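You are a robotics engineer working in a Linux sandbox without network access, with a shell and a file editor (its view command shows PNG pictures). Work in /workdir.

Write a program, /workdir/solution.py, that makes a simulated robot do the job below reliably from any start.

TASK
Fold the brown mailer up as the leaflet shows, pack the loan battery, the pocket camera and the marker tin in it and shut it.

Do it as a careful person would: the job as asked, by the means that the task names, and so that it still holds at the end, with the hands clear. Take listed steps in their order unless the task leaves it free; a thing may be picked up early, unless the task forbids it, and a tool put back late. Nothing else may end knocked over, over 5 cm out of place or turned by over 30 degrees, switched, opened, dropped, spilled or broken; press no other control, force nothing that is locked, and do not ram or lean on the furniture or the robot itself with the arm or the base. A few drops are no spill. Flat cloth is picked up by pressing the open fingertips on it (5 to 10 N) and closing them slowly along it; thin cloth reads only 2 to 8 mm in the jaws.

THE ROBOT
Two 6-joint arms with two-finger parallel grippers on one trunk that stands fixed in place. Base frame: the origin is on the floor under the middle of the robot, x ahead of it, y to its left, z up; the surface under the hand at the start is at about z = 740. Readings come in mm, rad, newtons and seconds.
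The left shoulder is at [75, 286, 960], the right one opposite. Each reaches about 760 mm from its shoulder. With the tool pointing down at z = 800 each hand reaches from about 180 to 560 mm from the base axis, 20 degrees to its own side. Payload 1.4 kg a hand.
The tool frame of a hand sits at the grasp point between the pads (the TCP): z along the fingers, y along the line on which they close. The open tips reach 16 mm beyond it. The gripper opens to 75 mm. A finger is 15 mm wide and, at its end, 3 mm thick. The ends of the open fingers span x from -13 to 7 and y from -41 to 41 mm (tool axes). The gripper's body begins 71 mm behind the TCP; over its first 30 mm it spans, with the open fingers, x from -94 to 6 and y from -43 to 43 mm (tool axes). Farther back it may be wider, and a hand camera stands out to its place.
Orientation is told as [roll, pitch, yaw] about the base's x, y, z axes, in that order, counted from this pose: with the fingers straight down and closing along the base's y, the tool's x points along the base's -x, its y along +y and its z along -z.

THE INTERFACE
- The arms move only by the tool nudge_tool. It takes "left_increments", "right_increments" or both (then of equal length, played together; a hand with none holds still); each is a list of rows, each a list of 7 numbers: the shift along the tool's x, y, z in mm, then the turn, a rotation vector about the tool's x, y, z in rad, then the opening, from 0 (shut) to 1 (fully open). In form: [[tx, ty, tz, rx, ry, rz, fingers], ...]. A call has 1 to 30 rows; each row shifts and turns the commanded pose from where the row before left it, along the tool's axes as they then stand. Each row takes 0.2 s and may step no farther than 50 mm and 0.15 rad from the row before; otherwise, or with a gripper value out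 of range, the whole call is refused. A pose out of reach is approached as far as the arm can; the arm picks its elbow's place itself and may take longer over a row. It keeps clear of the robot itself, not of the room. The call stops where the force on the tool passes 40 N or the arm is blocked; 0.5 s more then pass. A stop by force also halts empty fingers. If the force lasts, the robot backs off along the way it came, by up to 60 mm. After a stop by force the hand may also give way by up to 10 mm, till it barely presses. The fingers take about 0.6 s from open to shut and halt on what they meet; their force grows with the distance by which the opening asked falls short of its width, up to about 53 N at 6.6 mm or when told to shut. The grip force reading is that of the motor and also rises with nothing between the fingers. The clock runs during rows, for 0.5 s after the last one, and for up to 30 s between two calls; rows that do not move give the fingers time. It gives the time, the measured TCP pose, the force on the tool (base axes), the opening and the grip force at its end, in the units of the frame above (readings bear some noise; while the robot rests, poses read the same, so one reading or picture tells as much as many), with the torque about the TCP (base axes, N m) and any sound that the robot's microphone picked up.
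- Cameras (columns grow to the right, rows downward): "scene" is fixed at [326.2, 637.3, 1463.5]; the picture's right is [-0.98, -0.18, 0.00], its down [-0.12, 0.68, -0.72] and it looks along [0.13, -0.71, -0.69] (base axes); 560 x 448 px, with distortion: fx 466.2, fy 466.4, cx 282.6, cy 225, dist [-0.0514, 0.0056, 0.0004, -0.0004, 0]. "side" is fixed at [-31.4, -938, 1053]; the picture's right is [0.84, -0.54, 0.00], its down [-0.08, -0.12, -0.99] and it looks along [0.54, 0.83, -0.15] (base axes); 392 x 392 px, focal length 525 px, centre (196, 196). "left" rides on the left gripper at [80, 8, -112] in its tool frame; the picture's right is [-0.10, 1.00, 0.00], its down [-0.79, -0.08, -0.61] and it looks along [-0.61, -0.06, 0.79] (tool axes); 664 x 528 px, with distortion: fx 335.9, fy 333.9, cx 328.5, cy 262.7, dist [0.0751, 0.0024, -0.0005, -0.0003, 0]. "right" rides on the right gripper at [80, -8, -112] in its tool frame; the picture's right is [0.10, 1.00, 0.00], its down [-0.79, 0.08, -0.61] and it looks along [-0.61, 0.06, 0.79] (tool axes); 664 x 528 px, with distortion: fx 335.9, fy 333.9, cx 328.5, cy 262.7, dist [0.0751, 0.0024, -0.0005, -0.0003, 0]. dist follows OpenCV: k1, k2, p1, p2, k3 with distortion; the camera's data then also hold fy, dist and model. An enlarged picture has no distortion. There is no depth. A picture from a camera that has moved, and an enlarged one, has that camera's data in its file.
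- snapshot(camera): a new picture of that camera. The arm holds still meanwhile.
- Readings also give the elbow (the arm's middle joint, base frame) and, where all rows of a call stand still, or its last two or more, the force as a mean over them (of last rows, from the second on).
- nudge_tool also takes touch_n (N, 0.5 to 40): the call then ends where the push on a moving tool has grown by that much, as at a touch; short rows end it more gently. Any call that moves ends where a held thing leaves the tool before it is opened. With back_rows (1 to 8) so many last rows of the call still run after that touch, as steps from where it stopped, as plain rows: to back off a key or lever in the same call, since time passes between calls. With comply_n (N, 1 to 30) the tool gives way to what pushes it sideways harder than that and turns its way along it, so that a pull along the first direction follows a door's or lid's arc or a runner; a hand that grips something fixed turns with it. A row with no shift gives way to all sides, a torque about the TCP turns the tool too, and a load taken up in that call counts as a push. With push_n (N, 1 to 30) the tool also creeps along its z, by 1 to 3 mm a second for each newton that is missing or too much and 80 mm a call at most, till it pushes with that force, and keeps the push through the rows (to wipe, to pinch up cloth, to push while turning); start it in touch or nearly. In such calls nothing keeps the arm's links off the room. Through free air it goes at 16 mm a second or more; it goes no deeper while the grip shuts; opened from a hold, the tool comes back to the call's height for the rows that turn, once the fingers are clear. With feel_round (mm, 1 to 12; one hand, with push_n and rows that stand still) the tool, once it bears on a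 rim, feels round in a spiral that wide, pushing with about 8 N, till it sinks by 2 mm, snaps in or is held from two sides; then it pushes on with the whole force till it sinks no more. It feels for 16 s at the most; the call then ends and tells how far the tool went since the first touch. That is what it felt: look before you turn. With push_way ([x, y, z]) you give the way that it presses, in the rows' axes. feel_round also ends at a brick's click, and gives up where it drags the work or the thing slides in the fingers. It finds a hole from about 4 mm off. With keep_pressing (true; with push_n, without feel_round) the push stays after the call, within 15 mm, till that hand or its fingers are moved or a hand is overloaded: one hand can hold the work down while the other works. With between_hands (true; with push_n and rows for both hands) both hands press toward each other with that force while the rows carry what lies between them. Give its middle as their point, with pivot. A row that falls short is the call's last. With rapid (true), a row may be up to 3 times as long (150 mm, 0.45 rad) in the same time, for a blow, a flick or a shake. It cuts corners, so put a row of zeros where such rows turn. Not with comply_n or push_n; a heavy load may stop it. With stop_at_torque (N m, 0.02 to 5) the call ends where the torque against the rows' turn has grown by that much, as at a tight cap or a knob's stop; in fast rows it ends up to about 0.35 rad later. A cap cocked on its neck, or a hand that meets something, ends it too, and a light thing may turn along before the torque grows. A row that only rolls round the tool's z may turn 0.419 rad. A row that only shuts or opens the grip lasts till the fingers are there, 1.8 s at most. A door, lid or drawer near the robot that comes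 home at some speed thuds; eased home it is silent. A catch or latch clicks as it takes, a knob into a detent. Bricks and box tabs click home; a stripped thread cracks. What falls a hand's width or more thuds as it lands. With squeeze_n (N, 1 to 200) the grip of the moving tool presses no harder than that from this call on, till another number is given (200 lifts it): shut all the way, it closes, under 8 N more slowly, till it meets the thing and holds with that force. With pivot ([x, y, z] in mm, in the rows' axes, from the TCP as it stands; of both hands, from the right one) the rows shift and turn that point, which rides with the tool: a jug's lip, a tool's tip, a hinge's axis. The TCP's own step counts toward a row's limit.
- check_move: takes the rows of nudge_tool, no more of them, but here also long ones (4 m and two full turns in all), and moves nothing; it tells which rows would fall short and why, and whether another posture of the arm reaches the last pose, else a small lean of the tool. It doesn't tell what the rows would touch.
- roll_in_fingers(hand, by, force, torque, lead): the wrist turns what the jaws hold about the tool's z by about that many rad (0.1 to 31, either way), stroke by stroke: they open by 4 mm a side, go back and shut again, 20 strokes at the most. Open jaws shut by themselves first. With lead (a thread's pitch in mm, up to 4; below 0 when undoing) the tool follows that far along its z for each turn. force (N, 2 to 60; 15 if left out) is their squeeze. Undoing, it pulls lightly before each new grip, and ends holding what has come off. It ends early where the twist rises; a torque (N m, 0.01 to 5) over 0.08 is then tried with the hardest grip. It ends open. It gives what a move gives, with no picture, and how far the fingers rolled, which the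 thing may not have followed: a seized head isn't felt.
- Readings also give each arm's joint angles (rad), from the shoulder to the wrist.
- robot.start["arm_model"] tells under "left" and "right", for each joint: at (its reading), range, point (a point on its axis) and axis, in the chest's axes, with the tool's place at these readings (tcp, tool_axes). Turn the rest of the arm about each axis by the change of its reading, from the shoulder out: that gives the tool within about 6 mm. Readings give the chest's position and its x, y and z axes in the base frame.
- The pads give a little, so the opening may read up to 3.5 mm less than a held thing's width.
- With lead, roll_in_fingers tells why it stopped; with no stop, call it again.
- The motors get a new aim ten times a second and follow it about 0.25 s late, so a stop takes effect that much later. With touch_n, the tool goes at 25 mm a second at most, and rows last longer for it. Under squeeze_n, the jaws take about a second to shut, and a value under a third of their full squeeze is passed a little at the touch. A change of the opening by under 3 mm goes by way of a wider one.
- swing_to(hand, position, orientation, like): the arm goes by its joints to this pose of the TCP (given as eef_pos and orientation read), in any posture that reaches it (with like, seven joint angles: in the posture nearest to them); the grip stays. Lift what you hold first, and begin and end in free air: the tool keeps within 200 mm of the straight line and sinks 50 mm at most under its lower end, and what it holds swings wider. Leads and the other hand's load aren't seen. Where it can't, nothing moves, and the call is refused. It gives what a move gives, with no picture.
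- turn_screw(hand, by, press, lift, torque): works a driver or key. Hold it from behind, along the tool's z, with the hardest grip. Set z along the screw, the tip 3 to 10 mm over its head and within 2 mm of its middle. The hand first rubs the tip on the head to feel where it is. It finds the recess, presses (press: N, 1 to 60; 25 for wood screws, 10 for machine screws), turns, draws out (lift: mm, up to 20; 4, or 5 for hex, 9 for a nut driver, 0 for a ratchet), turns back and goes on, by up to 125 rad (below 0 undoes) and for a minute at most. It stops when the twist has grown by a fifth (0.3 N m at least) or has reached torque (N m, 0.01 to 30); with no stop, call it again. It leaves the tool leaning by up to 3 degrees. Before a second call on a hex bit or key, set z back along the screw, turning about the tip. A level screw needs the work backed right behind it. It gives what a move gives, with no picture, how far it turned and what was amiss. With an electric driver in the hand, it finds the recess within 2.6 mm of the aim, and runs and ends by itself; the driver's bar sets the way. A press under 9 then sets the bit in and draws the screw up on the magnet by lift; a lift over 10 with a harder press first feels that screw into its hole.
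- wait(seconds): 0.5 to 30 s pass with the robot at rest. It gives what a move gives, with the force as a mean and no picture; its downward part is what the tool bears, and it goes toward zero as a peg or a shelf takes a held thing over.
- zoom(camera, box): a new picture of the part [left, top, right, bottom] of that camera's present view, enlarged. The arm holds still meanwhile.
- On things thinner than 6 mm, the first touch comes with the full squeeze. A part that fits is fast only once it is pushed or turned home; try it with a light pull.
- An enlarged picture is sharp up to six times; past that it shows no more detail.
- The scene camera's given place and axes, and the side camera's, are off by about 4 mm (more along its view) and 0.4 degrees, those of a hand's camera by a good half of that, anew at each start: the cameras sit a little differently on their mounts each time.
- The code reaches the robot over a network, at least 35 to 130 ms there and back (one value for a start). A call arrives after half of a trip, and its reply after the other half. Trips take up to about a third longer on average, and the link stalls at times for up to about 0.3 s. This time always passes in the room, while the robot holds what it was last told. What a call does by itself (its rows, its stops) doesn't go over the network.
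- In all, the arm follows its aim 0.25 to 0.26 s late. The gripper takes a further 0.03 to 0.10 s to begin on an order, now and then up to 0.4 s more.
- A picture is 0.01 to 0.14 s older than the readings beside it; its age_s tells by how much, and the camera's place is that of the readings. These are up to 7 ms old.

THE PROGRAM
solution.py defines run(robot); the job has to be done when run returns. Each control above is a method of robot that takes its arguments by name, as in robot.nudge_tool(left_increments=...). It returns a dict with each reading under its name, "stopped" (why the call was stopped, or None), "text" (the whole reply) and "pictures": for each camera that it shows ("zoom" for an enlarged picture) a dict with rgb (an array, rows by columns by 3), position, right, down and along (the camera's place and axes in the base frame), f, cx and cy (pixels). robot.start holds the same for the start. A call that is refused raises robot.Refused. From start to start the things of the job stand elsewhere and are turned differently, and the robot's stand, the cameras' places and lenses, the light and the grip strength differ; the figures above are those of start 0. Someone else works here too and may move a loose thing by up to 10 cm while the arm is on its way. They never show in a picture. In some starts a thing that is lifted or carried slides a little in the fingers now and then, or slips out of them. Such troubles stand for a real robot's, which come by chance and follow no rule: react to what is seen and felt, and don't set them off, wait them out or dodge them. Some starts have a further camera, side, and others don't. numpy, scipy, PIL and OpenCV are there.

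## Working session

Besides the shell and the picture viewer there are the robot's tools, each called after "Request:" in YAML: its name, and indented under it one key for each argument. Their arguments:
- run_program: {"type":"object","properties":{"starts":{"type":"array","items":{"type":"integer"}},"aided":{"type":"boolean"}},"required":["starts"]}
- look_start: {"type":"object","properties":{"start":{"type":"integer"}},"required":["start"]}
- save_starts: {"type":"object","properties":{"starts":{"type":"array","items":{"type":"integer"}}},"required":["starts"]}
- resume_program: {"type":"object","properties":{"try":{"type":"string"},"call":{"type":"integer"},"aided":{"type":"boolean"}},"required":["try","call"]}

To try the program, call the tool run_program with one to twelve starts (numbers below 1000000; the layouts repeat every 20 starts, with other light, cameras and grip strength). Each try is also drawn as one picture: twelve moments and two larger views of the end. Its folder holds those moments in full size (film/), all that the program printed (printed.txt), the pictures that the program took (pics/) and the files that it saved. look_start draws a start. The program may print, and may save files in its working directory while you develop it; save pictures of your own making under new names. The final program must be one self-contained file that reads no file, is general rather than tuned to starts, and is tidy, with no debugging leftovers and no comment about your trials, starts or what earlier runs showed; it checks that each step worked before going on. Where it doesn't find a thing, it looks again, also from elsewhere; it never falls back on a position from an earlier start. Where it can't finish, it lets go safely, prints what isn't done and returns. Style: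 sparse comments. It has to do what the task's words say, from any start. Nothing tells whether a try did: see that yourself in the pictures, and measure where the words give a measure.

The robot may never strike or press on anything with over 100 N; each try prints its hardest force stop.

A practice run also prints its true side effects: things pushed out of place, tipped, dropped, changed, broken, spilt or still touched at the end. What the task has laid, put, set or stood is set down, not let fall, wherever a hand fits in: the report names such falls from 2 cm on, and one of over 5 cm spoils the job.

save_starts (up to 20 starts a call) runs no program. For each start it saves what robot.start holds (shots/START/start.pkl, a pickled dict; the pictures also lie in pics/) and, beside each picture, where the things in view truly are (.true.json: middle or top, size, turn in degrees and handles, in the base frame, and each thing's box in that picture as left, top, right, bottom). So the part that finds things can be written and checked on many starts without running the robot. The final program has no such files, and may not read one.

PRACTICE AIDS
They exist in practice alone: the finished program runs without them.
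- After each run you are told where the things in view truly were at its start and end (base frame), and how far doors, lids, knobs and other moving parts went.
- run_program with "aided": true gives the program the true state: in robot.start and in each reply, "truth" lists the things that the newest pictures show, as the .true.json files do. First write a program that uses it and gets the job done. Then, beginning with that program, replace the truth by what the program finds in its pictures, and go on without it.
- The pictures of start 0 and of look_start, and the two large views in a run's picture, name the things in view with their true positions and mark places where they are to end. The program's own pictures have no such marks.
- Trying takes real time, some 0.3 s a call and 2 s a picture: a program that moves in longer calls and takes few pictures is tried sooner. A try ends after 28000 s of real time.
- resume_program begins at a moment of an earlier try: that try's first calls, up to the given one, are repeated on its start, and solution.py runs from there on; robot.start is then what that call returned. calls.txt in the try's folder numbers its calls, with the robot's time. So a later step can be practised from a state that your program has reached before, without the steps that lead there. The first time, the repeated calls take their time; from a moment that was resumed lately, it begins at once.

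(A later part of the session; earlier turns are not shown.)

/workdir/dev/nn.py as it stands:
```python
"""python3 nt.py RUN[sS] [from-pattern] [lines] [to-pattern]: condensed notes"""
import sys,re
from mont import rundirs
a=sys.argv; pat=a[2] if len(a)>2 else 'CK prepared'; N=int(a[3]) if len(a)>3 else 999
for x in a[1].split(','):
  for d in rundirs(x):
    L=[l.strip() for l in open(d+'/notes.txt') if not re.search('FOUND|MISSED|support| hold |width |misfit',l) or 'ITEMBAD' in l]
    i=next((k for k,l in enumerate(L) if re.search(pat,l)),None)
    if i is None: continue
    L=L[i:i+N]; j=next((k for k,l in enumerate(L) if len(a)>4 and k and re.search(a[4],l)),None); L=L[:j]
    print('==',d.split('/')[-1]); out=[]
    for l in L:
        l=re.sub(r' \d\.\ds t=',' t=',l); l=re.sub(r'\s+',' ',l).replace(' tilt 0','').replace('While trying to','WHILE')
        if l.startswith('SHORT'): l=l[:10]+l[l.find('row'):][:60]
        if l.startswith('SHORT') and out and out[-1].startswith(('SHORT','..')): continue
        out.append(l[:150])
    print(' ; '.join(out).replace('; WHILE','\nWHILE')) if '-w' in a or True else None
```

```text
truly, at the end (base frame, mm): brown mailer middle [415.0, 18.0, 741.0], turned -91.0 degrees; loan battery middle [420.0, 74.0, 755.0], turned 178.0 degrees; brown mailer inside top [419.0, 17.0, 742.0], turned -91.0 degrees; pocket camera middle [416.0, -42.0, 756.0], turned 91.0 degrees; marker tin middle [420.0, 15.0, 754.0], turned -103.0 degrees; brown mailer tuck flap middle [360.0, 19.0, 846.0], turned to 41.1 degrees (shut 90.0, open 0.0); brown mailer right lid wing middle [409.0, -69.0, 806.0], turned to 92.3 degrees (shut 90.0, open 0.0); brown mailer left lid wing middle [414.0, 104.0, 806.0], turned to 92.9 degrees (shut 90.0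, open 0.0); brown mailer right wall top middle [413.0, -76.0, 793.0], turned to 93.1 degrees (shut 90.0, open 0.0); brown mailer left wall top middle [418.0, 111.0, 793.0], turned to 91.2 degrees (shut 90.0, open 0.0); brown mailer right front ear middle [383.0, -75.0, 766.0], turned to 89.4 degrees (shut 90.0, open 0.0); brown mailer left front ear middle [388.0, 112.0, 766.0], turned to 89.4 degrees (shut 90.0, open 0.0); brown mailer lid middle [423.0, 17.0, 821.0], turned to 54.3 degrees (shut 90.0, open 0.0); brown mailer right outer wall middle [413.0, -78.0, 767.0], turned to 89.5 degrees (shut 90.0, open 0.0); brown mailer right inner wall middle [413.0, -73.0, 767.0], turned to 86.1 degrees (shut 90.0, open 0.0); brown mailer left outer wall middle [418.0, 114.0, 767.0], turned to 89.5 degrees (shut 90.0, open 0.0)
truly, parts that move: brown mailer front wall turns from 90 (shut) to 0 (open) degrees: 0 at the start, 0 to 149.9 on the way, 88.7 at the end; brown mailer left front ear turns from 90 (shut) to 0 (open) degrees: -0 at the start, -21.3 to 144 on the way, 89.4 at the end; brown mailer left outer wall turns from 90 (shut) to 0 (open) degrees: -0 at the start, -0 to 90.5 on the way, 89.5 at the end; brown mailer left wall top turns from 90 (shut) to 0 (open) degrees: -0 at the start, -0.1 to 100.7 on the way, 91.2 at the end; brown mailer left inner wall turns from 90 (shut) to 0 (open) degrees: 0 at the start, 0 to 108.1 on the way, 88 at the end; brown mailer right front ear turns from 90 (shut) to 0 (open) degrees: -0 at the start, -21.3 to 150 on the way, 89.4 at the end; brown mailer left back ear turns from 90 (shut) to 0 (open) degrees: 0 at the start, -14.9 to 142.7 on the way, 89.5 at the end; brown mailer back wall turns from 90 (shut) to 0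 (open) degrees: -0 at the start, -0.6 to 92.1 on the way, 91.5 at the end
FAILED could not lower the lid ensure<shut<fold_and_pack<job<guarded
END t 990.6 calls 506 cpu 19

start 29: the program ran to its end; ended at 1039 s after 536 calls; force stops 0; side effects: none; picture: runs/061_start29/film.png
truly, at the start (base frame, mm): brown mailer middle [383.0, 95.0, 741.0], turned 139.0 degrees; loan battery middle [444.0, 313.0, 753.0], turned -28.0 degrees; brown mailer inside top [381.0, 92.0, 742.0], turned 139.0 degrees; pocket camera middle [434.0, -210.0, 754.0], turned -111.0 degrees; marker tin middle [658.0, -183.0, 752.0], turned 75.0 degrees; brown mailer left lid wing middle [362.0, -91.0, 741.0], turned to 0.0 degrees (shut 90.0, open 0.0); brown mailer lid middle [282.0, -20.0, 741.0], turned to -0.0 degrees (shut 90.0, open 0.0); brown mailer tuck flap middle [234.0, -75.0, 741.0], turned to -0.0 degrees (shut 90.0, open 0.0); brown mailer right front ear middle [346.0, 228.0, 741.0], turned to -0.0 degrees (shut 90.0, open 0.0); brown mailer left back ear middle [420.0, -38.0, 741.0], turned to 0.0 degrees (shut 90.0, open 0.0); brown mailer right outer wall middle [292.0, 175.0, 741.0], turned to -0.0 degrees (shut 90.0, open 0.0); brown mailer back wall middle [332.0, 37.0, 741.0], turned to -0.0 degrees (shut 90.0, open 0.0); brown mailer right wall top middle [270.0, 194.0, 741.0], turned to -0.0 degrees (shut 90.0, open 0.0); brown mailer right inner wall middle [249.0, 212.0, 741.0], turned to 0.0 degrees (shut 90.0, open 0.0); brown mailer front wall middle [434.0, 153.0, 741.0], turned to 0.0 degrees (shut 90.0, open 0.0); brown mailer right back ear middle [247.0, 114.0, 741.0], turned to 0.0 degrees (shut 90.0, open 0.0)
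truly, at the end (base frame, mm): brown mailer middle [440.0, 5.0, 741.0], turned -86.0 degrees; loan battery middle [439.0, 63.0, 755.0], turned 0.0 degrees; brown mailer inside top [444.0, 6.0, 742.0], turned -86.0 degrees; pocket camera middle [443.0, -57.0, 756.0], turned -81.0 degrees; marker tin middle [442.0, 2.0, 754.0], turned 60.0 degrees; brown mailer tuck flap middle [384.0, 2.0, 847.0], turned to 39.7 degrees (shut 90.0, open 0.0); brown mailer left lid wing middle [431.0, 91.0, 806.0], turned to 92.8 degrees (shut 90.0, open 0.0); brown mailer right lid wing middle [442.0, -81.0, 806.0], turned to 94.0 degrees (shut 90.0, open 0.0); brown mailer left wall top middle [434.0, 99.0, 793.0], turned to 91.6 degrees (shut 90.0, open 0.0); brown mailer right wall top middle [446.0, -88.0, 793.0], turned to 91.2 degrees (shut 90.0, open 0.0); brown mailer right front ear middle [417.0, -90.0, 766.0], turned to 89.4 degrees (shut 90.0, open 0.0); brown mailer left front ear middle [405.0, 97.0, 766.0], turned to 89.4 degrees (shut 90.0, open 0.0); brown mailer lid middle [448.0, 6.0, 821.0], turned to 54.3 degrees (shut 90.0, open 0.0); brown mailer left outer wall middle [434.0, 101.0, 767.0], turned to 89.5 degrees (shut 90.0, open 0.0); brown mailer left inner wall middle [434.0, 96.0, 768.0], turned to 87.6 degrees (shut 90.0, open 0.0); brown mailer right outer wall middle [446.0, -91.0, 767.0], turned to 89.5 degrees (shut 90.0, open 0.0)
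truly, parts that move: brown mailer left lid wing turns from 90 (shut) to 0 (open) degrees: 0 at the start, -13.9 to 172 on the way, 92.8 at the end; brown mailer lid turns from 90 (shut) to 0 (open) degrees: -0 at the start, -0 to 87.3 on the way, 54.3 at the end; brown mailer tuck flap turns from 90 (shut) to 0 (open) degrees: -0 at the start, -1.4 to 84 on the way, 39.7 at the end; brown mailer right front ear turns from 90 (shut) to 0 (open) degrees: -0 at the start, -19.3 to 151.9 on the way, 89.4 at the end; brown mailer left back ear turns from 90 (shut) to 0 (open) degrees: 0 at the start, -14.1 to 138.3 on the way, 89.5 at the end; brown mailer right outer wall turns from 90 (shut) to 0 (open) degrees: -0 at the start, -0.3 to 90.5 on the way, 89.5 at the end; brown mailer back wall turns from 90 (shut) to 0 (open) degrees: -0 at the start, -0.5 to 92.1 on the way, 91.5 at the end; brown mailer right wall top turns from 90 (shut) to 0 (open) degrees: -0 at the start, -0 to 98.6 on the way, 91.2 at the end
FAILED could not lower the lid ensure<shut<fold_and_pack<job<guarded
END t 1038.5 calls 536 cpu 24

start 31: the program ran to its end; ended at 155 s after 93 calls; force stops 0; side effects: none; picture: runs/061_start31/film.png
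truly, at the start (base frame, mm): brown mailer middle [445.0, -79.0, 741.0], turned -94.0 degrees; loan battery middle [552.0, 138.0, 753.0], turned 61.0 degrees; brown mailer inside top [449.0, -79.0, 742.0], turned -94.0 degrees; pocket camera middle [449.0, -390.0, 754.0], turned -162.0 degrees; marker tin middle [593.0, -276.0, 752.0], turned -38.0 degrees; brown mailer right front ear middle [361.0, -189.0, 741.0], turned to -0.0 degrees (shut 90.0, open 0.0); brown mailer right inner wall middle [432.0, -256.0, 741.0], turned to 0.0 degrees (shut 90.0, open 0.0); brown mailer right wall top middle [434.0, -229.0, 741.0], turned to -0.0 degrees (shut 90.0, open 0.0); brown mailer right outer wall middle [436.0, -200.0, 741.0], turned to -0.0 degrees (shut 90.0, open 0.0); brown mailer left front ear middle [378.0, 42.0, 741.0], turned to -0.0 degrees (shut 90.0, open 0.0); brown mailer front wall middle [368.0, -73.0, 741.0], turned to 0.0 degrees (shut 90.0, open 0.0); brown mailer right back ear middle [512.0, -199.0, 741.0], turned to 0.0 degrees (shut 90.0, open 0.0); brown mailer left outer wall middle [453.0, 43.0, 741.0], turned to -0.0 degrees (shut 90.0, open 0.0); brown mailer left wall top middle [455.0, 71.0, 741.0], turned to -0.0 degrees (shut 90.0, open 0.0); brown mailer left inner wall middle [457.0, 99.0, 741.0], turned to 0.0 degrees (shut 90.0, open 0.0); brown mailer back wall middle [522.0, -84.0, 741.0], turned to -0.0 degrees (shut 90.0, open 0.0)
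truly, at the end (base frame, mm): brown mailer middle [445.0, -79.0, 741.0], turned -94.0 degrees; loan battery middle [552.0, 138.0, 753.0], turned 61.0 degrees; brown mailer inside top [449.0, -79.0, 742.0], turned -94.0 degrees; pocket camera middle [449.0, -390.0, 754.0], turned -162.0 degrees; marker tin middle [593.0, -276.0, 752.0], turned -38.0 degrees; brown mailer right front ear middle [361.0, -189.0, 741.0], turned to -0.0 degrees (shut 90.0, open 0.0); brown mailer right inner wall middle [432.0, -256.0, 741.0], turned to 0.0 degrees (shut 90.0, open 0.0); lens hood middle [494.0, 485.0, 864.0], turned -90.0 degrees; new filter middle [464.0, 325.0, 747.0], turned -90.0 degrees; brown mailer right wall top middle [434.0, -229.0, 741.0], turned to -0.0 degrees (shut 90.0, open 0.0); imager lens middle [494.0, 485.0, 832.0], turned -90.0 degrees; brown mailer right outer wall middle [436.0, -200.0, 741.0], turned to -0.0 degrees (shut 90.0, open 0.0); lamp ring middle [494.0, 485.0, 803.0], turned -90.0 degrees; marker block middle [464.0, -495.0, 752.0], turned 96.0 degrees; brown mailer right back ear middle [512.0, -199.0, 741.0], turned to 0.0 degrees (shut 90.0, open 0.0); brown mailer front wall middle [368.0, -73.0, 741.0], turned to 0.0 degrees (shut 90.0, open 0.0)
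truly, parts that move: brown mailer right front ear turns from 90 (shut) to 0 (open) degrees: -0 at the start, -0 to -0 on the way, -0 at the end; brown mailer right inner wall turns from 90 (shut) to 0 (open) degrees: 0 at the start, 0 to 0 on the way, 0 at the end; brown mailer right wall top turns from 90 (shut) to 0 (open) degrees: -0 at the start, -0 to -0 on the way, -0 at the end; brown mailer right outer wall turns from 90 (shut) to 0 (open) degrees: -0 at the start, -0 to -0 on the way, -0 at the end; brown mailer left front ear turns from 90 (shut) to 0 (open) degrees: -0 at the start, -0 to -0 on the way, -0 at the end; brown mailer front wall turns from 90 (shut) to 0 (open) degrees: 0 at the start, 0 to 0 on the way, 0 at the end; brown mailer right back ear turns from 90 (shut) to 0 (open) degrees: 0 at the start, 0 to 0 on the way, 0 at the end; brown mailer left outer wall turns from 90 (shut) to 0 (open) degrees: -0 at the start, -0 to -0 on the way, -0 at the end
FAILED could not make room for folding clear_zones<slide_to<prepare<job<guarded
END t 155.3 calls 93 cpu 9

start 33: the program ran to its end; ended at 1138 s after 598 calls; force stops 0; side effects: none; picture: runs/061_start33/film.png
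truly, at the start (base frame, mm): brown mailer middle [397.0, 64.0, 741.0], turned 137.0 degrees; loan battery middle [526.0, 234.0, 753.0], turned 5.0 degrees; brown mailer inside top [394.0, 61.0, 742.0], turned 137.0 degrees; pocket camera middle [456.0, -211.0, 754.0], turned 132.0 degrees; marker tin middle [528.0, -125.0, 752.0], turned 75.0 degrees; marker block middle [309.0, -545.0, 752.0], turned 82.0 degrees; marker block middle [364.0, -445.0, 752.0], turned 96.0 degrees; brown mailer right outer wall middle [307.0, 147.0, 741.0], turned to -0.0 degrees (shut 90.0, open 0.0); brown mailer right wall top middle [286.0, 166.0, 741.0], turned to -0.0 degrees (shut 90.0, open 0.0); brown mailer right inner wall middle [266.0, 185.0, 741.0], turned to 0.0 degrees (shut 90.0, open 0.0); brown mailer right back ear middle [261.0, 87.0, 741.0], turned to 0.0 degrees (shut 90.0, open 0.0); brown mailer right front ear middle [363.0, 198.0, 741.0], turned to -0.0 degrees (shut 90.0, open 0.0); marker block middle [444.0, -445.0, 752.0], turned -174.0 degrees; brown mailer back wall middle [344.0, 7.0, 741.0], turned to -0.0 degrees (shut 90.0, open 0.0); marker block middle [309.0, -645.0, 752.0], turned 6.0 degrees; brown mailer front wall middle [449.0, 120.0, 741.0], turned to 0.0 degrees (shut 90.0, open 0.0)
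truly, at the end (base frame, mm): brown mailer middle [397.0, -14.0, 741.0], turned -92.0 degrees; loan battery middle [402.0, 47.0, 755.0], turned -4.0 degrees; brown mailer inside top [401.0, -14.0, 742.0], turned -92.0 degrees; pocket camera middle [403.0, -75.0, 756.0], turned 92.0 degrees; marker tin middle [400.0, -17.0, 754.0], turned 56.0 degrees; brown mailer right lid wing middle [391.0, -119.0, 799.0], turned to -19.5 degrees (shut 90.0, open 0.0); brown mailer right wall top middle [394.0, -107.0, 793.0], turned to 97.2 degrees (shut 90.0, open 0.0); brown mailer left wall top middle [400.0, 80.0, 793.0], turned to 90.6 degrees (shut 90.0, open 0.0); brown mailer right front ear middle [363.0, -106.0, 767.0], turned to 89.4 degrees (shut 90.0, open 0.0); brown mailer left front ear middle [369.0, 81.0, 767.0], turned to 89.4 degrees (shut 90.0, open 0.0); brown mailer left lid wing middle [398.0, 73.0, 774.0], turned to 92.2 degrees (shut 90.0, open 0.0); brown mailer right outer wall middle [394.0, -110.0, 767.0], turned to 89.5 degrees (shut 90.0, open 0.0); brown mailer right inner wall middle [394.0, -104.0, 767.0], turned to 82.0 degrees (shut 90.0, open 0.0); brown mailer left inner wall middle [400.0, 77.0, 768.0], turned to 88.6 degrees (shut 90.0, open 0.0); brown mailer left outer wall middle [400.0, 82.0, 767.0], turned to 89.5 degrees (shut 90.0, open 0.0); brown mailer lid middle [396.0, -14.0, 793.0], turned to 88.5 degrees (shut 90.0, open 0.0)
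truly, parts that move: brown mailer right outer wall turns from 90 (shut) to 0 (open) degrees: -0 at the start, -0.1 to 90.5 on the way, 89.5 at the end; brown mailer right wall top turns from 90 (shut) to 0 (open) degrees: -0 at the start, -0.1 to 101 on the way, 97.2 at the end; brown mailer right inner wall turns from 90 (shut) to 0 (open) degrees: 0 at the start, 0 to 104 on the way, 82 at the end; brown mailer right back ear turns from 90 (shut) to 0 (open) degrees: 0 at the start, -13.5 to 141.9 on the way, 89.4 at the end; brown mailer right front ear turns from 90 (shut) to 0 (open) degrees: -0 at the start, -15.8 to 149.7 on the way, 89.4 at the end; brown mailer back wall turns from 90 (shut) to 0 (open) degrees: -0 at the start, -0.5 to 92.1 on the way, 91.5 at the end; brown mailer front wall turns from 90 (shut) to 0 (open) degrees: 0 at the start, 0 to 148.4 on the way, 85.2 at the end; brown mailer left lid wing turns from 90 (shut) to 0 (open) degrees: 0 at the start, -1.4 to 172 on the way, 92.2 at the end
FAILED could not lower the lid ensure<shut<fold_and_pack<job<guarded
END t 1137.7 calls 598 cpu 26

start 34: the program ran to its end; ended at 1006 s after 495 calls; force stops 0; side effects: none; picture: runs/061_start34/film.png
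truly, at the start (base frame, mm): brown mailer middle [397.0, 130.0, 741.0], turned -105.0 degrees; loan battery middle [466.0, 350.0, 753.0], turned 179.0 degrees; brown mailer inside top [401.0, 129.0, 742.0], turned -105.0 degrees; pocket camera middle [566.0, -256.0, 753.0], turned 8.0 degrees; marker tin middle [519.0, -162.0, 752.0], turned 42.0 degrees; brown mailer front wall middle [323.0, 149.0, 741.0], turned to 0.0 degrees (shut 90.0, open 0.0); brown mailer left front ear middle [353.0, 260.0, 741.0], turned to -0.0 degrees (shut 90.0, open 0.0); brown mailer left outer wall middle [428.0, 248.0, 741.0], turned to 0.0 degrees (shut 90.0, open 0.0); brown mailer left wall top middle [435.0, 275.0, 741.0], turned to -0.0 degrees (shut 90.0, open 0.0); brown mailer left inner wall middle [442.0, 302.0, 741.0], turned to -0.0 degrees (shut 90.0, open 0.0); marker block middle [359.0, -445.0, 752.0], turned 82.0 degrees; brown mailer left back ear middle [499.0, 222.0, 741.0], turned to 0.0 degrees (shut 90.0, open 0.0); brown mailer back wall middle [471.0, 110.0, 741.0], turned to -0.0 degrees (shut 90.0, open 0.0); brown mailer right front ear middle [295.0, 37.0, 741.0], turned to 0.0 degrees (shut 90.0, open 0.0); marker block middle [359.0, -545.0, 752.0], turned 6.0 degrees; brown mailer right outer wall middle [366.0, 12.0, 741.0], turned to 0.0 degrees (shut 90.0, open 0.0)
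truly, at the end (base frame, mm): brown mailer middle [405.0, 20.0, 741.0], turned -89.0 degrees; loan battery middle [410.0, 76.0, 755.0], turned -178.0 degrees; brown mailer inside top [409.0, 20.0, 742.0], turned -89.0 degrees; pocket camera middle [408.0, -43.0, 756.0], turned -80.0 degrees; marker tin middle [410.0, 16.0, 754.0], turned 19.0 degrees; brown mailer tuck flap middle [351.0, 19.0, 841.0], turned to 53.4 degrees (shut 90.0, open 0.0); brown mailer left lid wing middle [400.0, 106.0, 806.0], turned to 93.4 degrees (shut 90.0, open 0.0); brown mailer right lid wing middle [403.0, -67.0, 806.0], turned to 93.8 degrees (shut 90.0, open 0.0); brown mailer left wall top middle [403.0, 113.0, 793.0], turned to 92.2 degrees (shut 90.0, open 0.0); brown mailer right wall top middle [407.0, -74.0, 793.0], turned to 89.7 degrees (shut 90.0, open 0.0); brown mailer left front ear middle [375.0, 113.0, 765.0], turned to 89.5 degrees (shut 90.0, open 0.0); brown mailer lid middle [413.0, 20.0, 821.0], turned to 54.5 degrees (shut 90.0, open 0.0); brown mailer right front ear middle [378.0, -75.0, 765.0], turned to 89.5 degrees (shut 90.0, open 0.0); brown mailer left outer wall middle [403.0, 116.0, 767.0], turned to 89.5 degrees (shut 90.0, open 0.0); brown mailer left inner wall middle [403.0, 110.0, 768.0], turned to 87.0 degrees (shut 90.0, open 0.0); brown mailer right outer wall middle [407.0, -76.0, 767.0], turned to 89.5 degrees (shut 90.0, open 0.0)
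truly, parts that move: brown mailer front wall turns from 90 (shut) to 0 (open) degrees: 0 at the start, 0 to 150.8 on the way, 91.5 at the end; brown mailer left front ear turns from 90 (shut) to 0 (open) degrees: -0 at the start, -23.7 to 150.1 on the way, 89.5 at the end; brown mailer left outer wall turns from 90 (shut) to 0 (open) degrees: 0 at the start, -0.1 to 90.5 on the way, 89.5 at the end; brown mailer left wall top turns from 90 (shut) to 0 (open) degrees: -0 at the start, -0.5 to 100.7 on the way, 92.2 at the end; brown mailer left inner wall turns from 90 (shut) to 0 (open) degrees: -0 at the start, -0 to 109.2 on the way, 87 at the end; brown mailer left back ear turns from 90 (shut) to 0 (open) degrees: 0 at the start, -13.7 to 141.1 on the way, 89.5 at the end; brown mailer back wall turns from 90 (shut) to 0 (open) degrees: -0 at the start, -0.6 to 92.1 on the way, 91.5 at the end; brown mailer right front ear turns from 90 (shut) to 0 (open) degrees: 0 at the start, -23.7 to 147.8 on the way, 89.5 at the end
FAILED could not lower the lid ensure<shut<fold_and_pack<job<guarded
END t 1005.0 calls 495 cpu 26

start 35: the program ran to its end; ended at 489 s after 228 calls; force stops 0; side effects: kit box right side is still touched; picture: runs/061_start35/film.png
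truly, at the start (base frame, mm): brown mailer middle [336.0, 102.0, 741.0], turned 55.0 degrees; loan battery middle [405.0, 378.0, 753.0], turned 66.0 degrees; brown mailer inside top [333.0, 104.0, 742.0], turned 55.0 degrees; pocket camera middle [545.0, -172.0, 754.0], turned 86.0 degrees; marker tin middle [557.0, -96.0, 752.0], turned 100.0 degrees; marker block middle [309.0, -495.0, 752.0], turned 6.0 degrees; marker block middle [309.0, -395.0, 752.0], turned 82.0 degrees; marker block middle [309.0, -595.0, 752.0], turned -6.0 degrees; brown mailer right back ear middle [342.0, 240.0, 741.0], turned to 0.0 degrees (shut 90.0, open 0.0); brown mailer right lid wing middle [272.0, 278.0, 741.0], turned to 0.0 degrees (shut 90.0, open 0.0); marker block middle [364.0, -295.0, 752.0], turned 96.0 degrees; brown mailer back wall middle [273.0, 147.0, 741.0], turned to -0.0 degrees (shut 90.0, open 0.0); brown mailer right outer wall middle [407.0, 201.0, 741.0], turned to -0.0 degrees (shut 90.0, open 0.0); brown mailer lid middle [211.0, 191.0, 741.0], turned to -0.0 degrees (shut 90.0, open 0.0); brown mailer right wall top middle [423.0, 224.0, 741.0], turned to -0.0 degrees (shut 90.0, open 0.0); marker block middle [444.0, -295.0, 752.0], turned -174.0 degrees
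truly, at the end (base frame, mm): brown mailer middle [268.0, 23.0, 741.0], turned -63.0 degrees; loan battery middle [405.0, 378.0, 753.0], turned 66.0 degrees; brown mailer inside top [272.0, 24.0, 742.0], turned -63.0 degrees; pocket camera middle [545.0, -172.0, 754.0], turned 86.0 degrees; marker tin middle [456.0, -153.0, 752.0], turned 109.0 degrees; brown mailer right wall top middle [337.0, -111.0, 742.0], turned to 21.0 degrees (shut 90.0, open 0.0); brown mailer right outer wall middle [324.0, -86.0, 741.0], turned to -0.0 degrees (shut 90.0, open 0.0); brown mailer right inner wall middle [348.0, -134.0, 752.0], turned to 0.6 degrees (shut 90.0, open 0.0); brown mailer right front ear middle [257.0, -113.0, 754.0], turned to 0.9 degrees (shut 90.0, open 0.0); brown mailer right back ear middle [383.0, -48.0, 756.0], turned to 1.2 degrees (shut 90.0, open 0.0); brown mailer left lid wing middle [335.0, 176.0, 809.0], turned to 16.2 degrees (shut 90.0, open 0.0); brown mailer right lid wing middle [435.0, -12.0, 804.0], turned to 0.2 degrees (shut 90.0, open 0.0); brown mailer front wall middle [203.0, -11.0, 754.0], turned to 31.6 degrees (shut 90.0, open 0.0); brown mailer back wall middle [332.0, 55.0, 757.0], turned to 37.4 degrees (shut 90.0, open 0.0); brown mailer tuck flap middle [436.0, 108.0, 849.0], turned to 0.5 degrees (shut 90.0, open 0.0); brown mailer lid middle [385.0, 82.0, 803.0], turned to 0.8 degrees (shut 90.0, open 0.0)
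truly, parts that move: brown mailer right back ear turns from 90 (shut) to 0 (open) degrees: 0 at the start, -1.4 to 1.3 on the way, 1.2 at the end; brown mailer right lid wing turns from 90 (shut) to 0 (open) degrees: 0 at the start, 0 to 0.3 on the way, 0.2 at the end; brown mailer back wall turns from 90 (shut) to 0 (open) degrees: -0 at the start, -0.5 to 75.8 on the way, 37.4 at the end; brown mailer right outer wall turns from 90 (shut) to 0 (open) degrees: -0 at the start, -0.1 to 19.2 on the way, -0 at the end; brown mailer lid turns from 90 (shut) to 0 (open) degrees: -0 at the start, -0 to 7.3 on the way, 0.8 at the end; brown mailer right wall top turns from 90 (shut) to 0 (open) degrees: -0 at the start, -0.1 to 47.6 on the way, 21 at the end; brown mailer tuck flap turns from 90 (shut) to 0 (open) degrees: -0 at the start, -0.1 to 0.5 on the way, 0.5 at the end; brown mailer right inner wall turns from 90 (shut) to 0 (open) degrees: -0 at the start, -0.3 to 14.6 on the way, 0.6 at the end
FAILED could not raise the back wall ensure<fold_back<fold_and_pack<job<guarded
END t 489.0 calls 228 cpu 24

start 39: the program ran to its end; ended at 345 s after 203 calls; force stops 0; side effects: none; picture: runs/061_start39/film.png
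truly, at the start (base frame, mm): brown mailer middle [437.0, -93.0, 741.0], turned -104.0 degrees; loan battery middle [486.0, 183.0, 753.0], turned 45.0 degrees; brown mailer inside top [441.0, -93.0, 742.0], turned -104.0 degrees; pocket camera middle [585.0, -303.0, 754.0], turned 32.0 degrees; marker tin middle [399.0, -323.0, 752.0], turned 24.0 degrees; brown mailer right front ear middle [336.0, -187.0, 741.0], turned to -0.0 degrees (shut 90.0, open 0.0); brown mailer right wall top middle [401.0, -238.0, 741.0], turned to 0.0 degrees (shut 90.0, open 0.0); brown mailer right outer wall middle [408.0, -211.0, 741.0], turned to -0.0 degrees (shut 90.0, open 0.0); brown mailer right inner wall middle [395.0, -265.0, 741.0], turned to 0.0 degrees (shut 90.0, open 0.0); brown mailer left front ear middle [391.0, 38.0, 741.0], turned to -0.0 degrees (shut 90.0, open 0.0); brown mailer front wall middle [363.0, -74.0, 741.0], turned to 0.0 degrees (shut 90.0, open 0.0); brown mailer right back ear middle [483.0, -223.0, 741.0], turned to 0.0 degrees (shut 90.0, open 0.0); brown mailer left outer wall middle [466.0, 26.0, 741.0], turned to -0.0 degrees (shut 90.0, open 0.0); brown mailer left wall top middle [473.0, 53.0, 741.0], turned to -0.0 degrees (shut 90.0, open 0.0); brown mailer left inner wall middle [480.0, 80.0, 741.0], turned to -0.0 degrees (shut 90.0, open 0.0); brown mailer back wall middle [512.0, -111.0, 741.0], turned to -0.0 degrees (shut 90.0, open 0.0)
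truly, at the end (base frame, mm): brown mailer middle [438.0, -34.0, 741.0], turned -87.0 degrees; loan battery middle [614.0, 219.0, 753.0], turned -8.0 degrees; brown mailer inside top [442.0, -34.0, 742.0], turned -87.0 degrees; pocket camera middle [585.0, -359.0, 754.0], turned 84.0 degrees; marker tin middle [399.0, -323.0, 752.0], turned 24.0 degrees; brown mailer left front ear middle [360.0, 77.0, 755.0], turned to 1.1 degrees (shut 90.0, open 0.0); brown mailer right front ear middle [373.0, -154.0, 755.0], turned to 1.0 degrees (shut 90.0, open 0.0); brown mailer left inner wall middle [428.0, 141.0, 752.0], turned to 2.6 degrees (shut 90.0, open 0.0); brown mailer front wall middle [365.0, -38.0, 755.0], turned to 34.0 degrees (shut 90.0, open 0.0); brown mailer left wall top middle [429.0, 116.0, 742.0], turned to 17.4 degrees (shut 90.0, open 0.0); brown mailer left outer wall middle [431.0, 87.0, 741.0], turned to 0.6 degrees (shut 90.0, open 0.0); brown mailer right outer wall middle [444.0, -156.0, 741.0], turned to 0.3 degrees (shut 90.0, open 0.0); brown mailer right wall top middle [446.0, -184.0, 741.0], turned to -0.0 degrees (shut 90.0, open 0.0); brown mailer right inner wall middle [448.0, -212.0, 741.0], turned to 0.1 degrees (shut 90.0, open 0.0); brown mailer left back ear middle [506.0, 85.0, 741.0], turned to 0.1 degrees (shut 90.0, open 0.0); brown mailer right back ear middle [519.0, -145.0, 741.0], turned to 1.0 degrees (shut 90.0, open 0.0)
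truly, parts that move: brown mailer right front ear turns from 90 (shut) to 0 (open) degrees: -0 at the start, -0 to 1.2 on the way, 1 at the end; brown mailer right wall top turns from 90 (shut) to 0 (open) degrees: 0 at the start, -0.1 to 0 on the way, -0 at the end; brown mailer right outer wall turns from 90 (shut) to 0 (open) degrees: -0 at the start, -0.3 to 0.6 on the way, 0.3 at the end; brown mailer right inner wall turns from 90 (shut) to 0 (open) degrees: 0 at the start, 0 to 0.2 on the way, 0.1 at the end; brown mailer left front ear turns from 90 (shut) to 0 (open) degrees: -0 at the start, -0 to 3.2 on the way, 1.1 at the end; brown mailer front wall turns from 90 (shut) to 0 (open) degrees: 0 at the start, 0 to 76.4 on the way, 34 at the end; brown mailer right back ear turns from 90 (shut) to 0 (open) degrees: 0 at the start, 0 to 1.3 on the way, 1 at the end; brown mailer left outer wall turns from 90 (shut) to 0 (open) degrees: -0 at the start, -2.7 to 8 on the way, 0.6 at the end
FAILED could not start the front and back creases ensure<fold_back<fold_and_pack<job<guarded
END t 344.7 calls 203 cpu 10
```

```bash
cd /workdir/dev; python3 nn.py 61s20,61s21,61s23,61s24,61s25,61s27,61s29,61s33,61s34 "STEP fold the tuck" 30 | cut -c1-170
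```

```text
== 061_start20
500 STEP fold the tuck flap ; 504 pinched 1.1: | 1,1,-0 ; 506 tuck over: lid=-2 tuck=86 | 1,2,-0 ; 512 SEE lid=3 | moved 1,2,-0 | err -0.6,-0.6,0.3 w-:+3 t=974 ; 518 SEE 
== 061_start21
465 STEP fold the tuck flap ; 469 pinched 1.1: | 0,-0,-0 ; 471 tuck over: lid=-4 tuck=87 | 0,-0,-0 ; 477 SEE B=84 lid=0 | moved 0,-0,-0 | err -1.0,0.1,0.3 w-:+3 t=926 ; 4
== 061_start23
522 STEP fold the tuck flap ; 526 pinched 1.0: | -0,0,0 ; 528 tuck over: lid=-10 tuck=91 | -0,0,0 ; 534 SEE lid=-2 | moved -0,0,0 | err 0.8,0.2,-0.3 t=1023 ; 540 SEE tuck
== 061_start24
539 STEP fold the tuck flap ; 543 pinched 1.1: | 1,1,1 ; 545 tuck over: lid=-1 tuck=86 | 1,2,1 ; 551 SEE lid=4 tuck=48 | moved 1,2,1 | err -0.7,-1.2,-0.5 t=1037 ; 557 SEE
== 061_start25
524 STEP fold the tuck flap ; 528 pinched 1.3: | 1,0,-1 ; 530 tuck over: lid=-1 tuck=85 | 1,1,-1 ; 536 SEE B=85 lid=2 | moved 1,0,-1 | err -1.2,0.5,0.9 w-:+4 t=1073 ; 542
== 061_start27
463 STEP fold the tuck flap ; 467 pinched 1.5: | 1,0,1 ; 469 tuck over: lid=-2 tuck=83 | 1,0,1 ; 475 SEE lid=1 tuck=46 | moved 1,0,1 | err -0.8,0.6,-0.8 tuck:+3 t=908 ; 4
== 061_start29
493 STEP fold the tuck flap ; 497 pinched 1.4: lid=5 | -0,1,0 ; 499 tuck over: lid=1 tuck=84 | -0,1,0 ; 505 SEE B=84 lid=5 | moved -0,1,0 | err 0.0,-0.3,0.3 t=957 ; 511 S
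== 061_start33
551 STEP fold the tuck flap ; 555 pinched 1.1: | -0,2,1 ; 557 tuck over: lid=-7 tuck=87 | 1,3,-0 ; 563 SEE lid=-1 | moved 1,3,-0 | err -0.5,-2.4,-0.1 lid:+3 w-:+5 t=1051 
== 061_start34
452 STEP fold the tuck flap ; 456 pinched 1.3: | 1,1,-0 ; 458 tuck over: lid=-2 tuck=84 | 1,1,-0 ; 464 SEE B=84 lid=2 | moved -0,1,-0 | err 0.4,-0.5,0.5 B:+3 lid:-5 w-:+4
```

```bash
cd /workdir/dev; python3 nn.py 61s20,61s21,61s23,61s24,61s25,61s27,61s29,61s33,61s34 "STEP lower the lid" 24 | cut -c1-1100
```

```text
== 061_start20
518 STEP lower the lid ; 522 tuck over: B=90 lid=9 tuck=104 | -1,8,2 tilt 1 ; 527 lid 30: lid=38 tuck=98 | -1,8,2 ; 529 lid 55: lid=65 tuck=79 | -4,15,4 ; 531 lid 74: lid=81 tuck=72 | -5,16,4 ; 534 pressed: lid=88 tuck=22 | -4,16,5 ; 537 released: lid=66 tuck=30 | -4,17,5 ; 543 SEE lid=55 tuck=34 | moved -5,17,4 | err -0.4,-1.6,0.5 w-:+4 t=1056 ; FAILED could not lower the lid ensure<shut<fold_and_pack<job<guarded ; END t 1056.2 calls 543 cpu 24
== 061_start21
483 STEP lower the lid ; 487 tuck over: B=91 lid=2 tuck=119 | -0,0,-0 ; 492 lid 30: lid=33 tuck=122 | -0,1,-0 ; 494 lid 55: lid=61 tuck=100 | -3,10,5 ; 496 lid 74: lid=71 tuck=91 | -4,12,5 ; 499 pressed: F=83 B=84 tuck=86 | -4,12,5 ; 502 released: tuck=73 t+=87 i+=92 | -3,1,1 ; 508 SEE lid=44 | moved -10,10,-4 | err 0.4,0.3,-0.2 t=1010 ; FAILED could not lower the lid ensure<shut<fold_and_pack<job<guarded ; END t 1010.3 calls 508 cpu 18
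== 061_start23
540 STEP lower the lid ; 544 tuck over: B=92 lid=4 tuck=131 | -0,-0,0 ; 549 lid 30: lid=30 tuck=128 | 1,-0,0 ; 551 lid 55: lid=54 tuck=119 | 1,-0,0 ; 553 lid 74: lid=73 | 1,-0,0 ; 556 pressed: F=84 lid=91 tuck=88 | -0,-5,-3 ; 559 released: lid=82 tuck=95 | -1,-4,-3 ; 565 SEE | moved -1,-4,-3 | err 0.2,0.3,0.2 t=1106 ; 565 STEP shut the lid ; 569 pressed: lid=91 tuck=88 | -0,-0,-0 ; 573 released: lid=82 tuck=95 | -1,-0,-0 ; 578 SEE | moved -1,-0,-0 | err 0.4,0.5,-0.1 t=1192 ; 578 STEP shut the lid ; 582 pressed: lid=91 tuck=88 | -0,-0,0 ; 586 released: lid=82 tuck=95 | -1,0,0 ; 591 SEE | moved -1,0,0 | err 0.3,0.7,0.0 t=1278 ; 591 STEP shut the lid ; 595 pressed: lid=91 tuck=88 | -0,-1,-0 ; 599 released: lid=82 tuck=95 | -2,-1,-0 ; 604 SEE | moved -2,-1,-0 | err 0.5,0.8,-0.3 t=1364 ; FAILED could not shut the lid ensure<shut<fold_and_pack<job<guarded ; END t 1363.6 calls 604 cpu 22
== 061_start24
557 STEP lower the lid ; 561 tuck over: B=90 lid=13 tuck=107 | -3,10,-1 ; 566 lid 30: lid=40 tuck=88 | -3,10,-1 ; 568 lid 55: lid=64 tuck=82 | -3,12,-0 ; 570 lid 74: lid=81 tuck=74 | -4,14,-0 ; 573 pressed: F=87 lid=89 tuck=2 | -4,15,-0 ; 576 released: lid=67 tuck=22 t-=90 | -1,16,1 ; 582 SEE lid=56 tuck=26 | moved -1,16,1 | err -0.8,-1.1,-0.6 lid:+4 tuck:-7 w-:+4 t=1119 ; 582 STEP shut the lid ; 582 realign -28 29 1 ; 597 SEE tuck=28 | moved -2,30,6 | err -0.1,-0.6,-0.9 lid:+4 tuck:-8 w-:+4 t=1144 TRACKBAD ; 601 pressed: F=84 lid=91 tuck=-27 | 0,1,1 ; 605 released: lid=69 tuck=-6 | 2,1,1 ; 611 SEE lid=59 | moved 2,0,1 | err -0.7,-0.2,-0.3 lid:+3 tuck:+87 t=1233 TRACKBAD ; 611 STEP shut the lid ; 611 realign -1 30 6 ; 626 SEE | moved 11,3,16 | err -0.7,-1.2,-0.3 t=1259 ; 630 pressed: lid=97 tuck=-56 w-=91 | 1,1,0 ; 634 released: B=87 lid=70 tuck=-7 | 3,1,0 ; 639 SEE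 lid=61 | moved 3,1,0 | err -0.0,0.0,0.7 lid:+3 tuck:+93 w-:+3 t=1347 TRACKBAD ; 639 STEP shut the lid ; 639 realign 13 3 17 ; 654 SEE | moved -5,-26,12 | err -0.4,-1.3,0.0 tuck:-3 t=1374 ; 658 pressed: lid=98 tuck=-52 | 0
== 061_start25
542 STEP lower the lid ; 546 tuck over: B=91 lid=8 tuck=100 | -2,8,0 ; 551 lid 30: lid=39 tuck=84 | -3,11,1 ; 553 lid 55: lid=64 tuck=72 | -5,16,3 ; 555 lid 74: lid=80 tuck=68 | -5,17,3 ; 558 pressed: lid=88 tuck=1 | -5,17,3 ; 561 released: F=84 lid=66 tuck=20 | -5,17,3 ; 567 SEE lid=55 tuck=22 | moved -5,17,3 | err -1.9,-0.3,0.4 tuck:+62 w-:+4 t=1158 TRACKBAD ; FAILED could not lower the lid ensure<shut<fold_and_pack<job<guarded ; END t 1157.7 calls 567 cpu 25
== 061_start27
481 STEP lower the lid ; 485 tuck over: B=91 lid=14 tuck=48 | -2,7,2 ; 490 lid 30: lid=42 | -2,7,2 ; 492 lid 55: lid=67 | -2,7,1 ; 494 lid 74: lid=86 tuck=46 | -2,7,1 ; 497 pressed: tuck=25 | -2,7,2 ; 500 released: lid=67 tuck=41 | 0,7,2 ; 506 SEE lid=54 | moved -3,9,1 | err 0.1,0.3,-0.5 t=991 ; FAILED could not lower the lid ensure<shut<fold_and_pack<job<guarded ; END t 990.6 calls 506 cpu 19
== 061_start29
511 STEP lower the lid ; 515 tuck over: B=91 lid=16 tuck=50 | -1,10,4 ; 520 lid 30: lid=42 | -2,10,4 ; 522 lid 55: lid=68 | -2,11,4 ; 524 lid 74: lid=86 tuck=48 | -2,11,4 ; 527 pressed: tuck=27 | -2,11,4 ; 530 released: lid=66 tuck=39 | -0,12,4 ; 536 SEE lid=54 | moved -5,17,1 | err -0.5,-0.3,-0.3 lid:+3 tuck:-15 t=1038 TRACKBAD ; FAILED could not lower the lid ensure<shut<fold_and_pack<job<guarded ; END t 1038.5 calls 536 cpu 24
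== 061_start33
569 STEP lower the lid ; 573 tuck over: B=91 lid=3 tuck=123 | -0,2,0 ; 574 settle right False 6.6 ; 575 settle right False 6.5 ; 576 settle right False 6.5 ; 582 lid 30: lid=30 tuck=119 w+=30 | -0,2,0 ; 584 lid 55: lid=47 t+=98 w+=13 | -0,2,0 ; 586 lid 74: lid=72 tuck=112 w+=-6 | -0,2,0 ; 589 pressed: F=85 lid=89 tuck=90 i+=82 w+=-32 | -1,-2,-1 ; 592 released: w+=-20 | -1,-2,-1 ; 598 SEE | moved -1,-2,-1 | err -0.8,-1.9,-0.2 lid:-30 w+:+51 t=1138 TRACKBAD ; FAILED could not lower the lid ensure<shut<fold_and_pack<job<guarded ; END t 1137.7 calls 598 cpu 26
== 061_start34
470 STEP lower the lid ; 474 tuck over: B=91 lid=7 tuck=117 | -1,2,-0 tilt 2 ; 479 lid 30: lid=33 tuck=113 | -1,2,-0 ; 481 lid 55: lid=62 tuck=92 | -3,10,4 ; 483 lid 74: lid=78 tuck=82 | -4,12,4 ; 486 pressed: lid=87 tuck=32 | -4,12,4 ; 489 released: F=92 lid=65 tuck=52 | -3,12,5 ; 495 SEE lid=54 | moved -9,14,2 | err 0.2,-2.1,0.3 w-:+3 t=1005 ; FAILED could not lower the lid ensure<shut<fold_and_pack<job<guarded ; END t 1005.0 calls 495 cpu 26
```

```bash
cd /workdir/dev; python3 mont.py 61s27:478,485 61s29:515 61s20:522 61s25:546 61s23:544 61s33:566,573,582 3 1500
```

```text
7
```

View /workdir/pics/m.png

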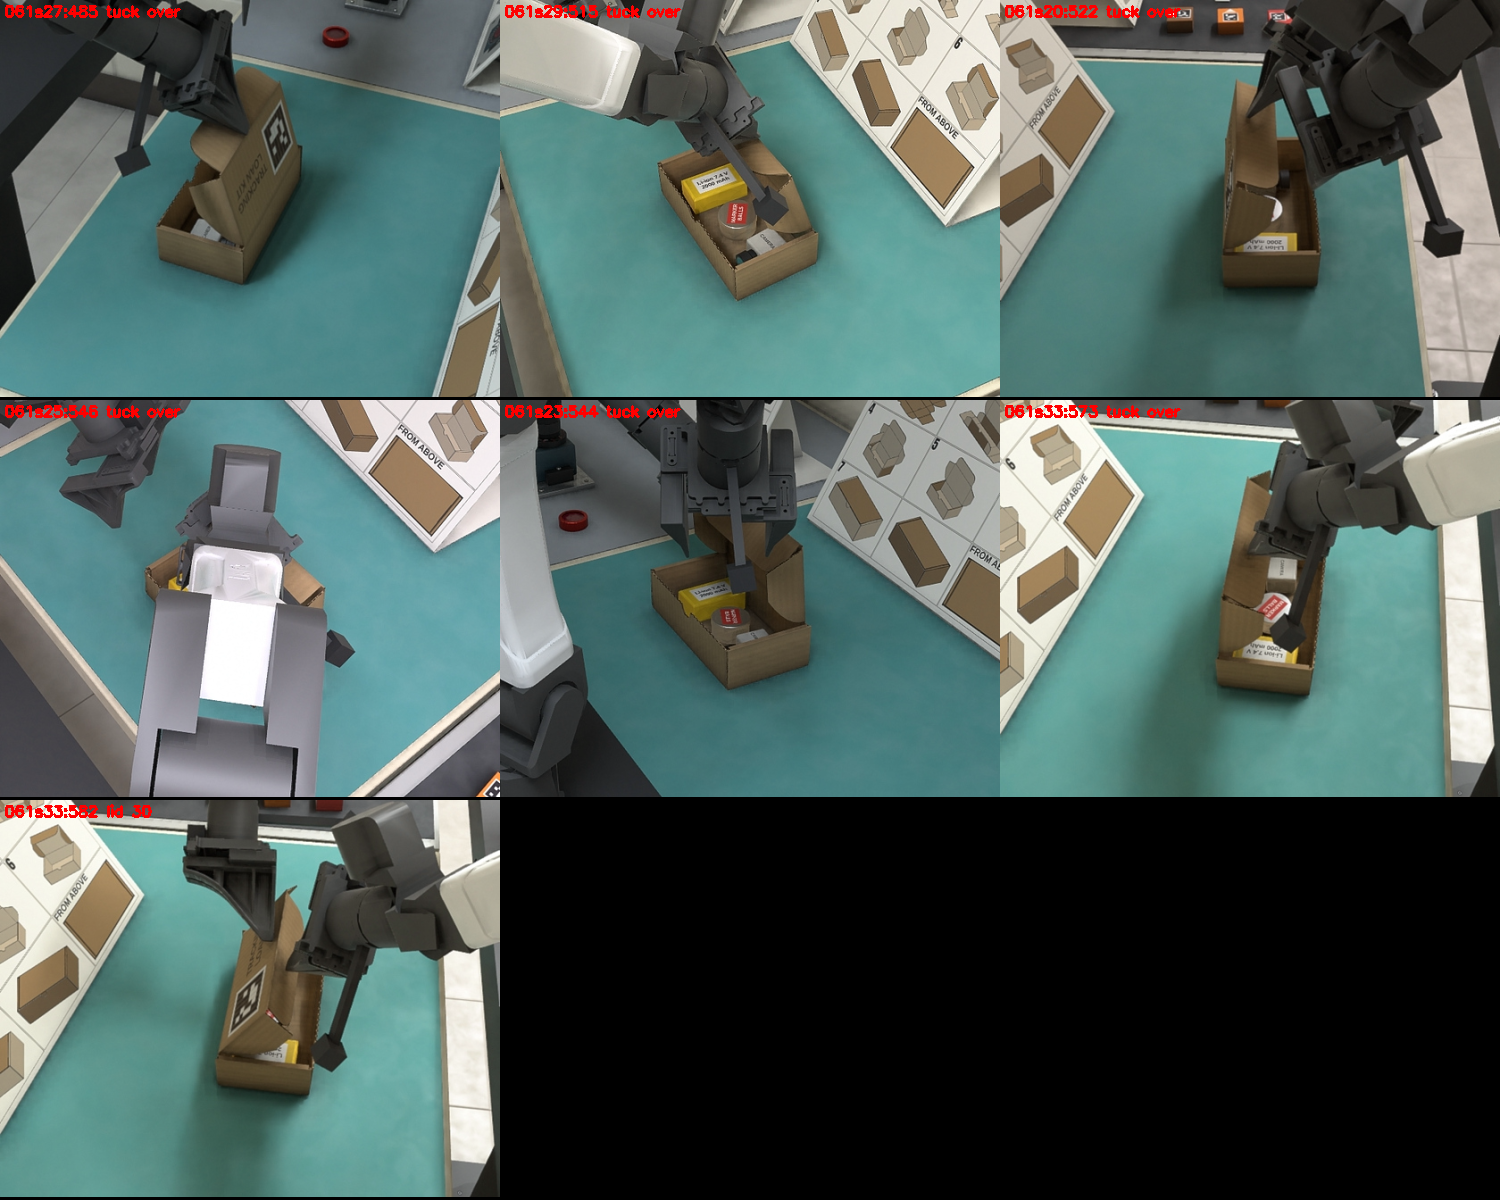

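```bash
cd /workdir/dev; python3 nn.py 61s33 "STEP fold the right wing|STEP fold the left wing" 40 "STEP lower" | cut -c1-2500;  python3 nn.py 61s31 "table" 60 | cut -c1-2500; python3 nn.py 61s35,61s39 "STEP start the front" 70 | cut -c1-3500
```

```text
== 061_start33
464 STEP fold the right wing ; 468 STEP start a wing ; 469 settle right False 111.6 ; 470 settle right False 114.5 ; 471 settle right False 114.1 ; 473 settle right False 113.2 ; 474 settle right False 113.2 ; 475 settle right False 113.3 
WHILE start a wing: the arm does not get there ; 484 SEE | moved -0,2,1 | err 0.2,-2.1,-0.2 w-:-3 t=911 ; 484 STEP start a wing ; 489 pinched 1.5: B=84 lid=6 w+=-5 | 1,1,0 ; 495 SEE w+=32 | moved -0,-2,-2 | err 0.9,-1.8,-0.3 w-:-3 t=929 ; 501 wing shut 0.0: lid=3 | -6,-18,-12 ; 507 SEE | moved -7,-23,-14 | err 0.8,-0.5,-1.2 w+:+71 w-:-3 t=949 TRACKBAD ; 511 SEE | moved -1,0,1 | err 0.2,-0.7,-1.1 w+:+71 w-:-3 t=950 TRACKBAD ; 511 STEP fold the left wing ; 511 realign -5 -15 -16 ; 526 SEE t+=91 | moved 2,4,0 | err -0.1,-2.3,-0.4 w-:-3 t=977 ; 530 STEP start a wing ; 535 pinched 1.3: w-=0 | 0,2,0 ; 540 SEE w-=33 | moved 0,2,-1 | err -0.1,-1.6,0.1 w-:+3 t=1004 ; 546 wing shut 4.3: lid=5 w-=172 | 0,2,1 ; 551 SEE F=87 lid=1 w-=92 | moved 0,2,1 | err 0.1,-1.5,-0.8 w-:+4 t=1023 ; 551 STEP fold the tuck flap ; 555 pinched 1.1: | -0,2,1 ; 557 tuck over: lid=-7 tuck=87 | 1,3,-0 ; 563 SEE lid=-1 | moved 1,3,-0 | err -0.5,-2.4,-0.1 lid:+3 w-:+5 t=1051 ; 569 SEE tuck=49 | moved 0,2,0 | err 0.1,-2.4,-0.2 w-:+4 t=1057
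== 061_start31
48 table 298.0 -400.0 222.5 1 [405. -15.] ; 51 draw nearer battery -1 [-0.9 0.3 -0. ] ; 62 draw nearer battery -1 [-0.9 0.3 -0. ] ; 73 draw nearer battery -1 [-0.9 0.3 -0. ] ; 84 draw nearer battery -1 [-0.9 0.3 -0. ] ; FAILED could not make room for folding clear_zones<slide_to<prepare<job<guarded ; END t 155.3 calls 93 cpu 9
== 061_start35
131 STEP start the front and back creases ; 131 STEP lift a side flap ; 142 SEE | moved -1,0,0 | err 0.1,-0.0,-0.0 t=235 ; 142 STEP lift a side flap ; 150 SEE | moved -1,-0,0 | err 0.9,-0.1,-0.0 t=251 ; 150 STEP lift a side flap ; 158 SEE o+=4 | moved -1,0,0 | err 0.9,0.1,-0.1 o+:-4 t=267 ; 163 pinched 1.1: t+=34 i+=8 | 1,0,0 ; SHORT 166 row 11 (row 11: the arm would meet the robot's body; short b ; 167 lifted: o+=8 t+=31 i+=5 | 4,-16,-1 tilt 26 ; 171 propped: fe+=3 o+=5 t+=22 i+=1 w-=3 | 1,-5,2 tilt 14 ; 172 settle right True 7.9 ; 173 settle right True 7.7 ; 181 front over: F=73 B=8 lid=5 fe+=-1 w-=9 | 2,-38,0 tilt 73 ; 188 back over: F=32 B=76 lid=7 fe+=1 o+=2 w-=19 | 2,-3,-1 ; 194 SEE B=36 lid=1 w-=16 | moved 2,-4,-1 | err -0.1,0.2,-0.9 w-:+3 t=337 ; 194 STEP raise the back wall ; SHORT 197 row 2 (row 2: the arm would meet the robot's body; short by  ; 200 back over: B=57 o+=0 | 16,-73,33 ; 206 SEE B=35 | moved 16,-70,32 | err 27.4,98.9,-29.3 B:+36 lid:+7 w-:+12 t=384 TRACKBAD ; 206 STEP raise the back wall ; 211 back over: B=48 | 25,-101,29 ; 217 SEE B=37 | moved 23,-98,28 | err 32.2,94.0,-32.1 B:+37 lid:+6 w-:+15 t=437 TRACKBAD ; 217 STEP raise the back wall ; 222 back over: B=49 | 24,-99,33 ; 228 SEE B=37 | moved 23,-97,32 | err 32.2,92.7,-33.4 B:+35 lid:+8 w-:+17 t=489 TRACKBAD ; FAILED could not raise the back wall ensure<fold_back<fold_and_pack<job<guarded ; END t 489.0 calls 228 cpu 24
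== 061_start39
110 STEP start the front and back creases ; 110 STEP lift a side flap ; 121 SEE | moved -0,0,0 | err 0.6,0.4,-0.1 t=192 ; 126 pinched 1.2: o-=3 t-=32 i-=9 | -2,-0,0 ; 130 lifted: t-=30 i-=7 | -1,-20,2 tilt 28 ; 134 propped: B=2 w+=2 fe-=3 o-=1 t-=22 i-=3 | 2,-5,-2 tilt 14 ; 140 front over: F=76 B=3 w+=-0 | -13,-38,14 tilt 84 ; 147 back over: F=34 B=0 | -26,-0,16 ; 153 SEE | moved -26,-0,16 | err 0.5,0.5,-0.2 t=258 ; 153 STEP start the front and back creases ; 153 realign -28 8 16 ; 159 drag (array([-178. , 0. , 1.6]), array([178. , 0. , 1.6])) 1.0 1.0 [[ 19.8 -10.8 -0.6] ; [ -8.4 -3. 1.3]] ; 166 SEE t-=13 i-=0 | moved 6,8,-3 | err 1.4,0.2,-0.2 t=284 ; 171 pinched 0.0: t-=18 i-=2 | 25,4,2 
WHILE start the front and back creases: the fingers missed the card ; 178 SEE | moved 25,4,2 | err 0.8,0.6,0.0 t=302 ; 178 STEP start the front and back creases ; 178 realign 33 11 -1 ; 184 drag (array([-178. , 0. , 1.6]), array([178. , 0. , 1.6])) 1.0 1.0 [[-7.1 9.4 -0.1] ; [-1.5 9.9 0.5]] ; 191 SEE t-=12 i-=0 | moved -8,-6,1 | err 1.1,0.6,0.1 t=326 ; 196 pinched 0.0: t-=17 i-=3 | 25,3,2 
WHILE start the front and back creases: the fingers missed the card ; 203 SEE | moved 25,3,2 | err 1.1,0.0,0.4 t=345 ; FAILED could not start the front and back creases ensure<fold_back<fold_and_pack<job<guarded ; END t 344.7 calls 203 cpu 10
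```

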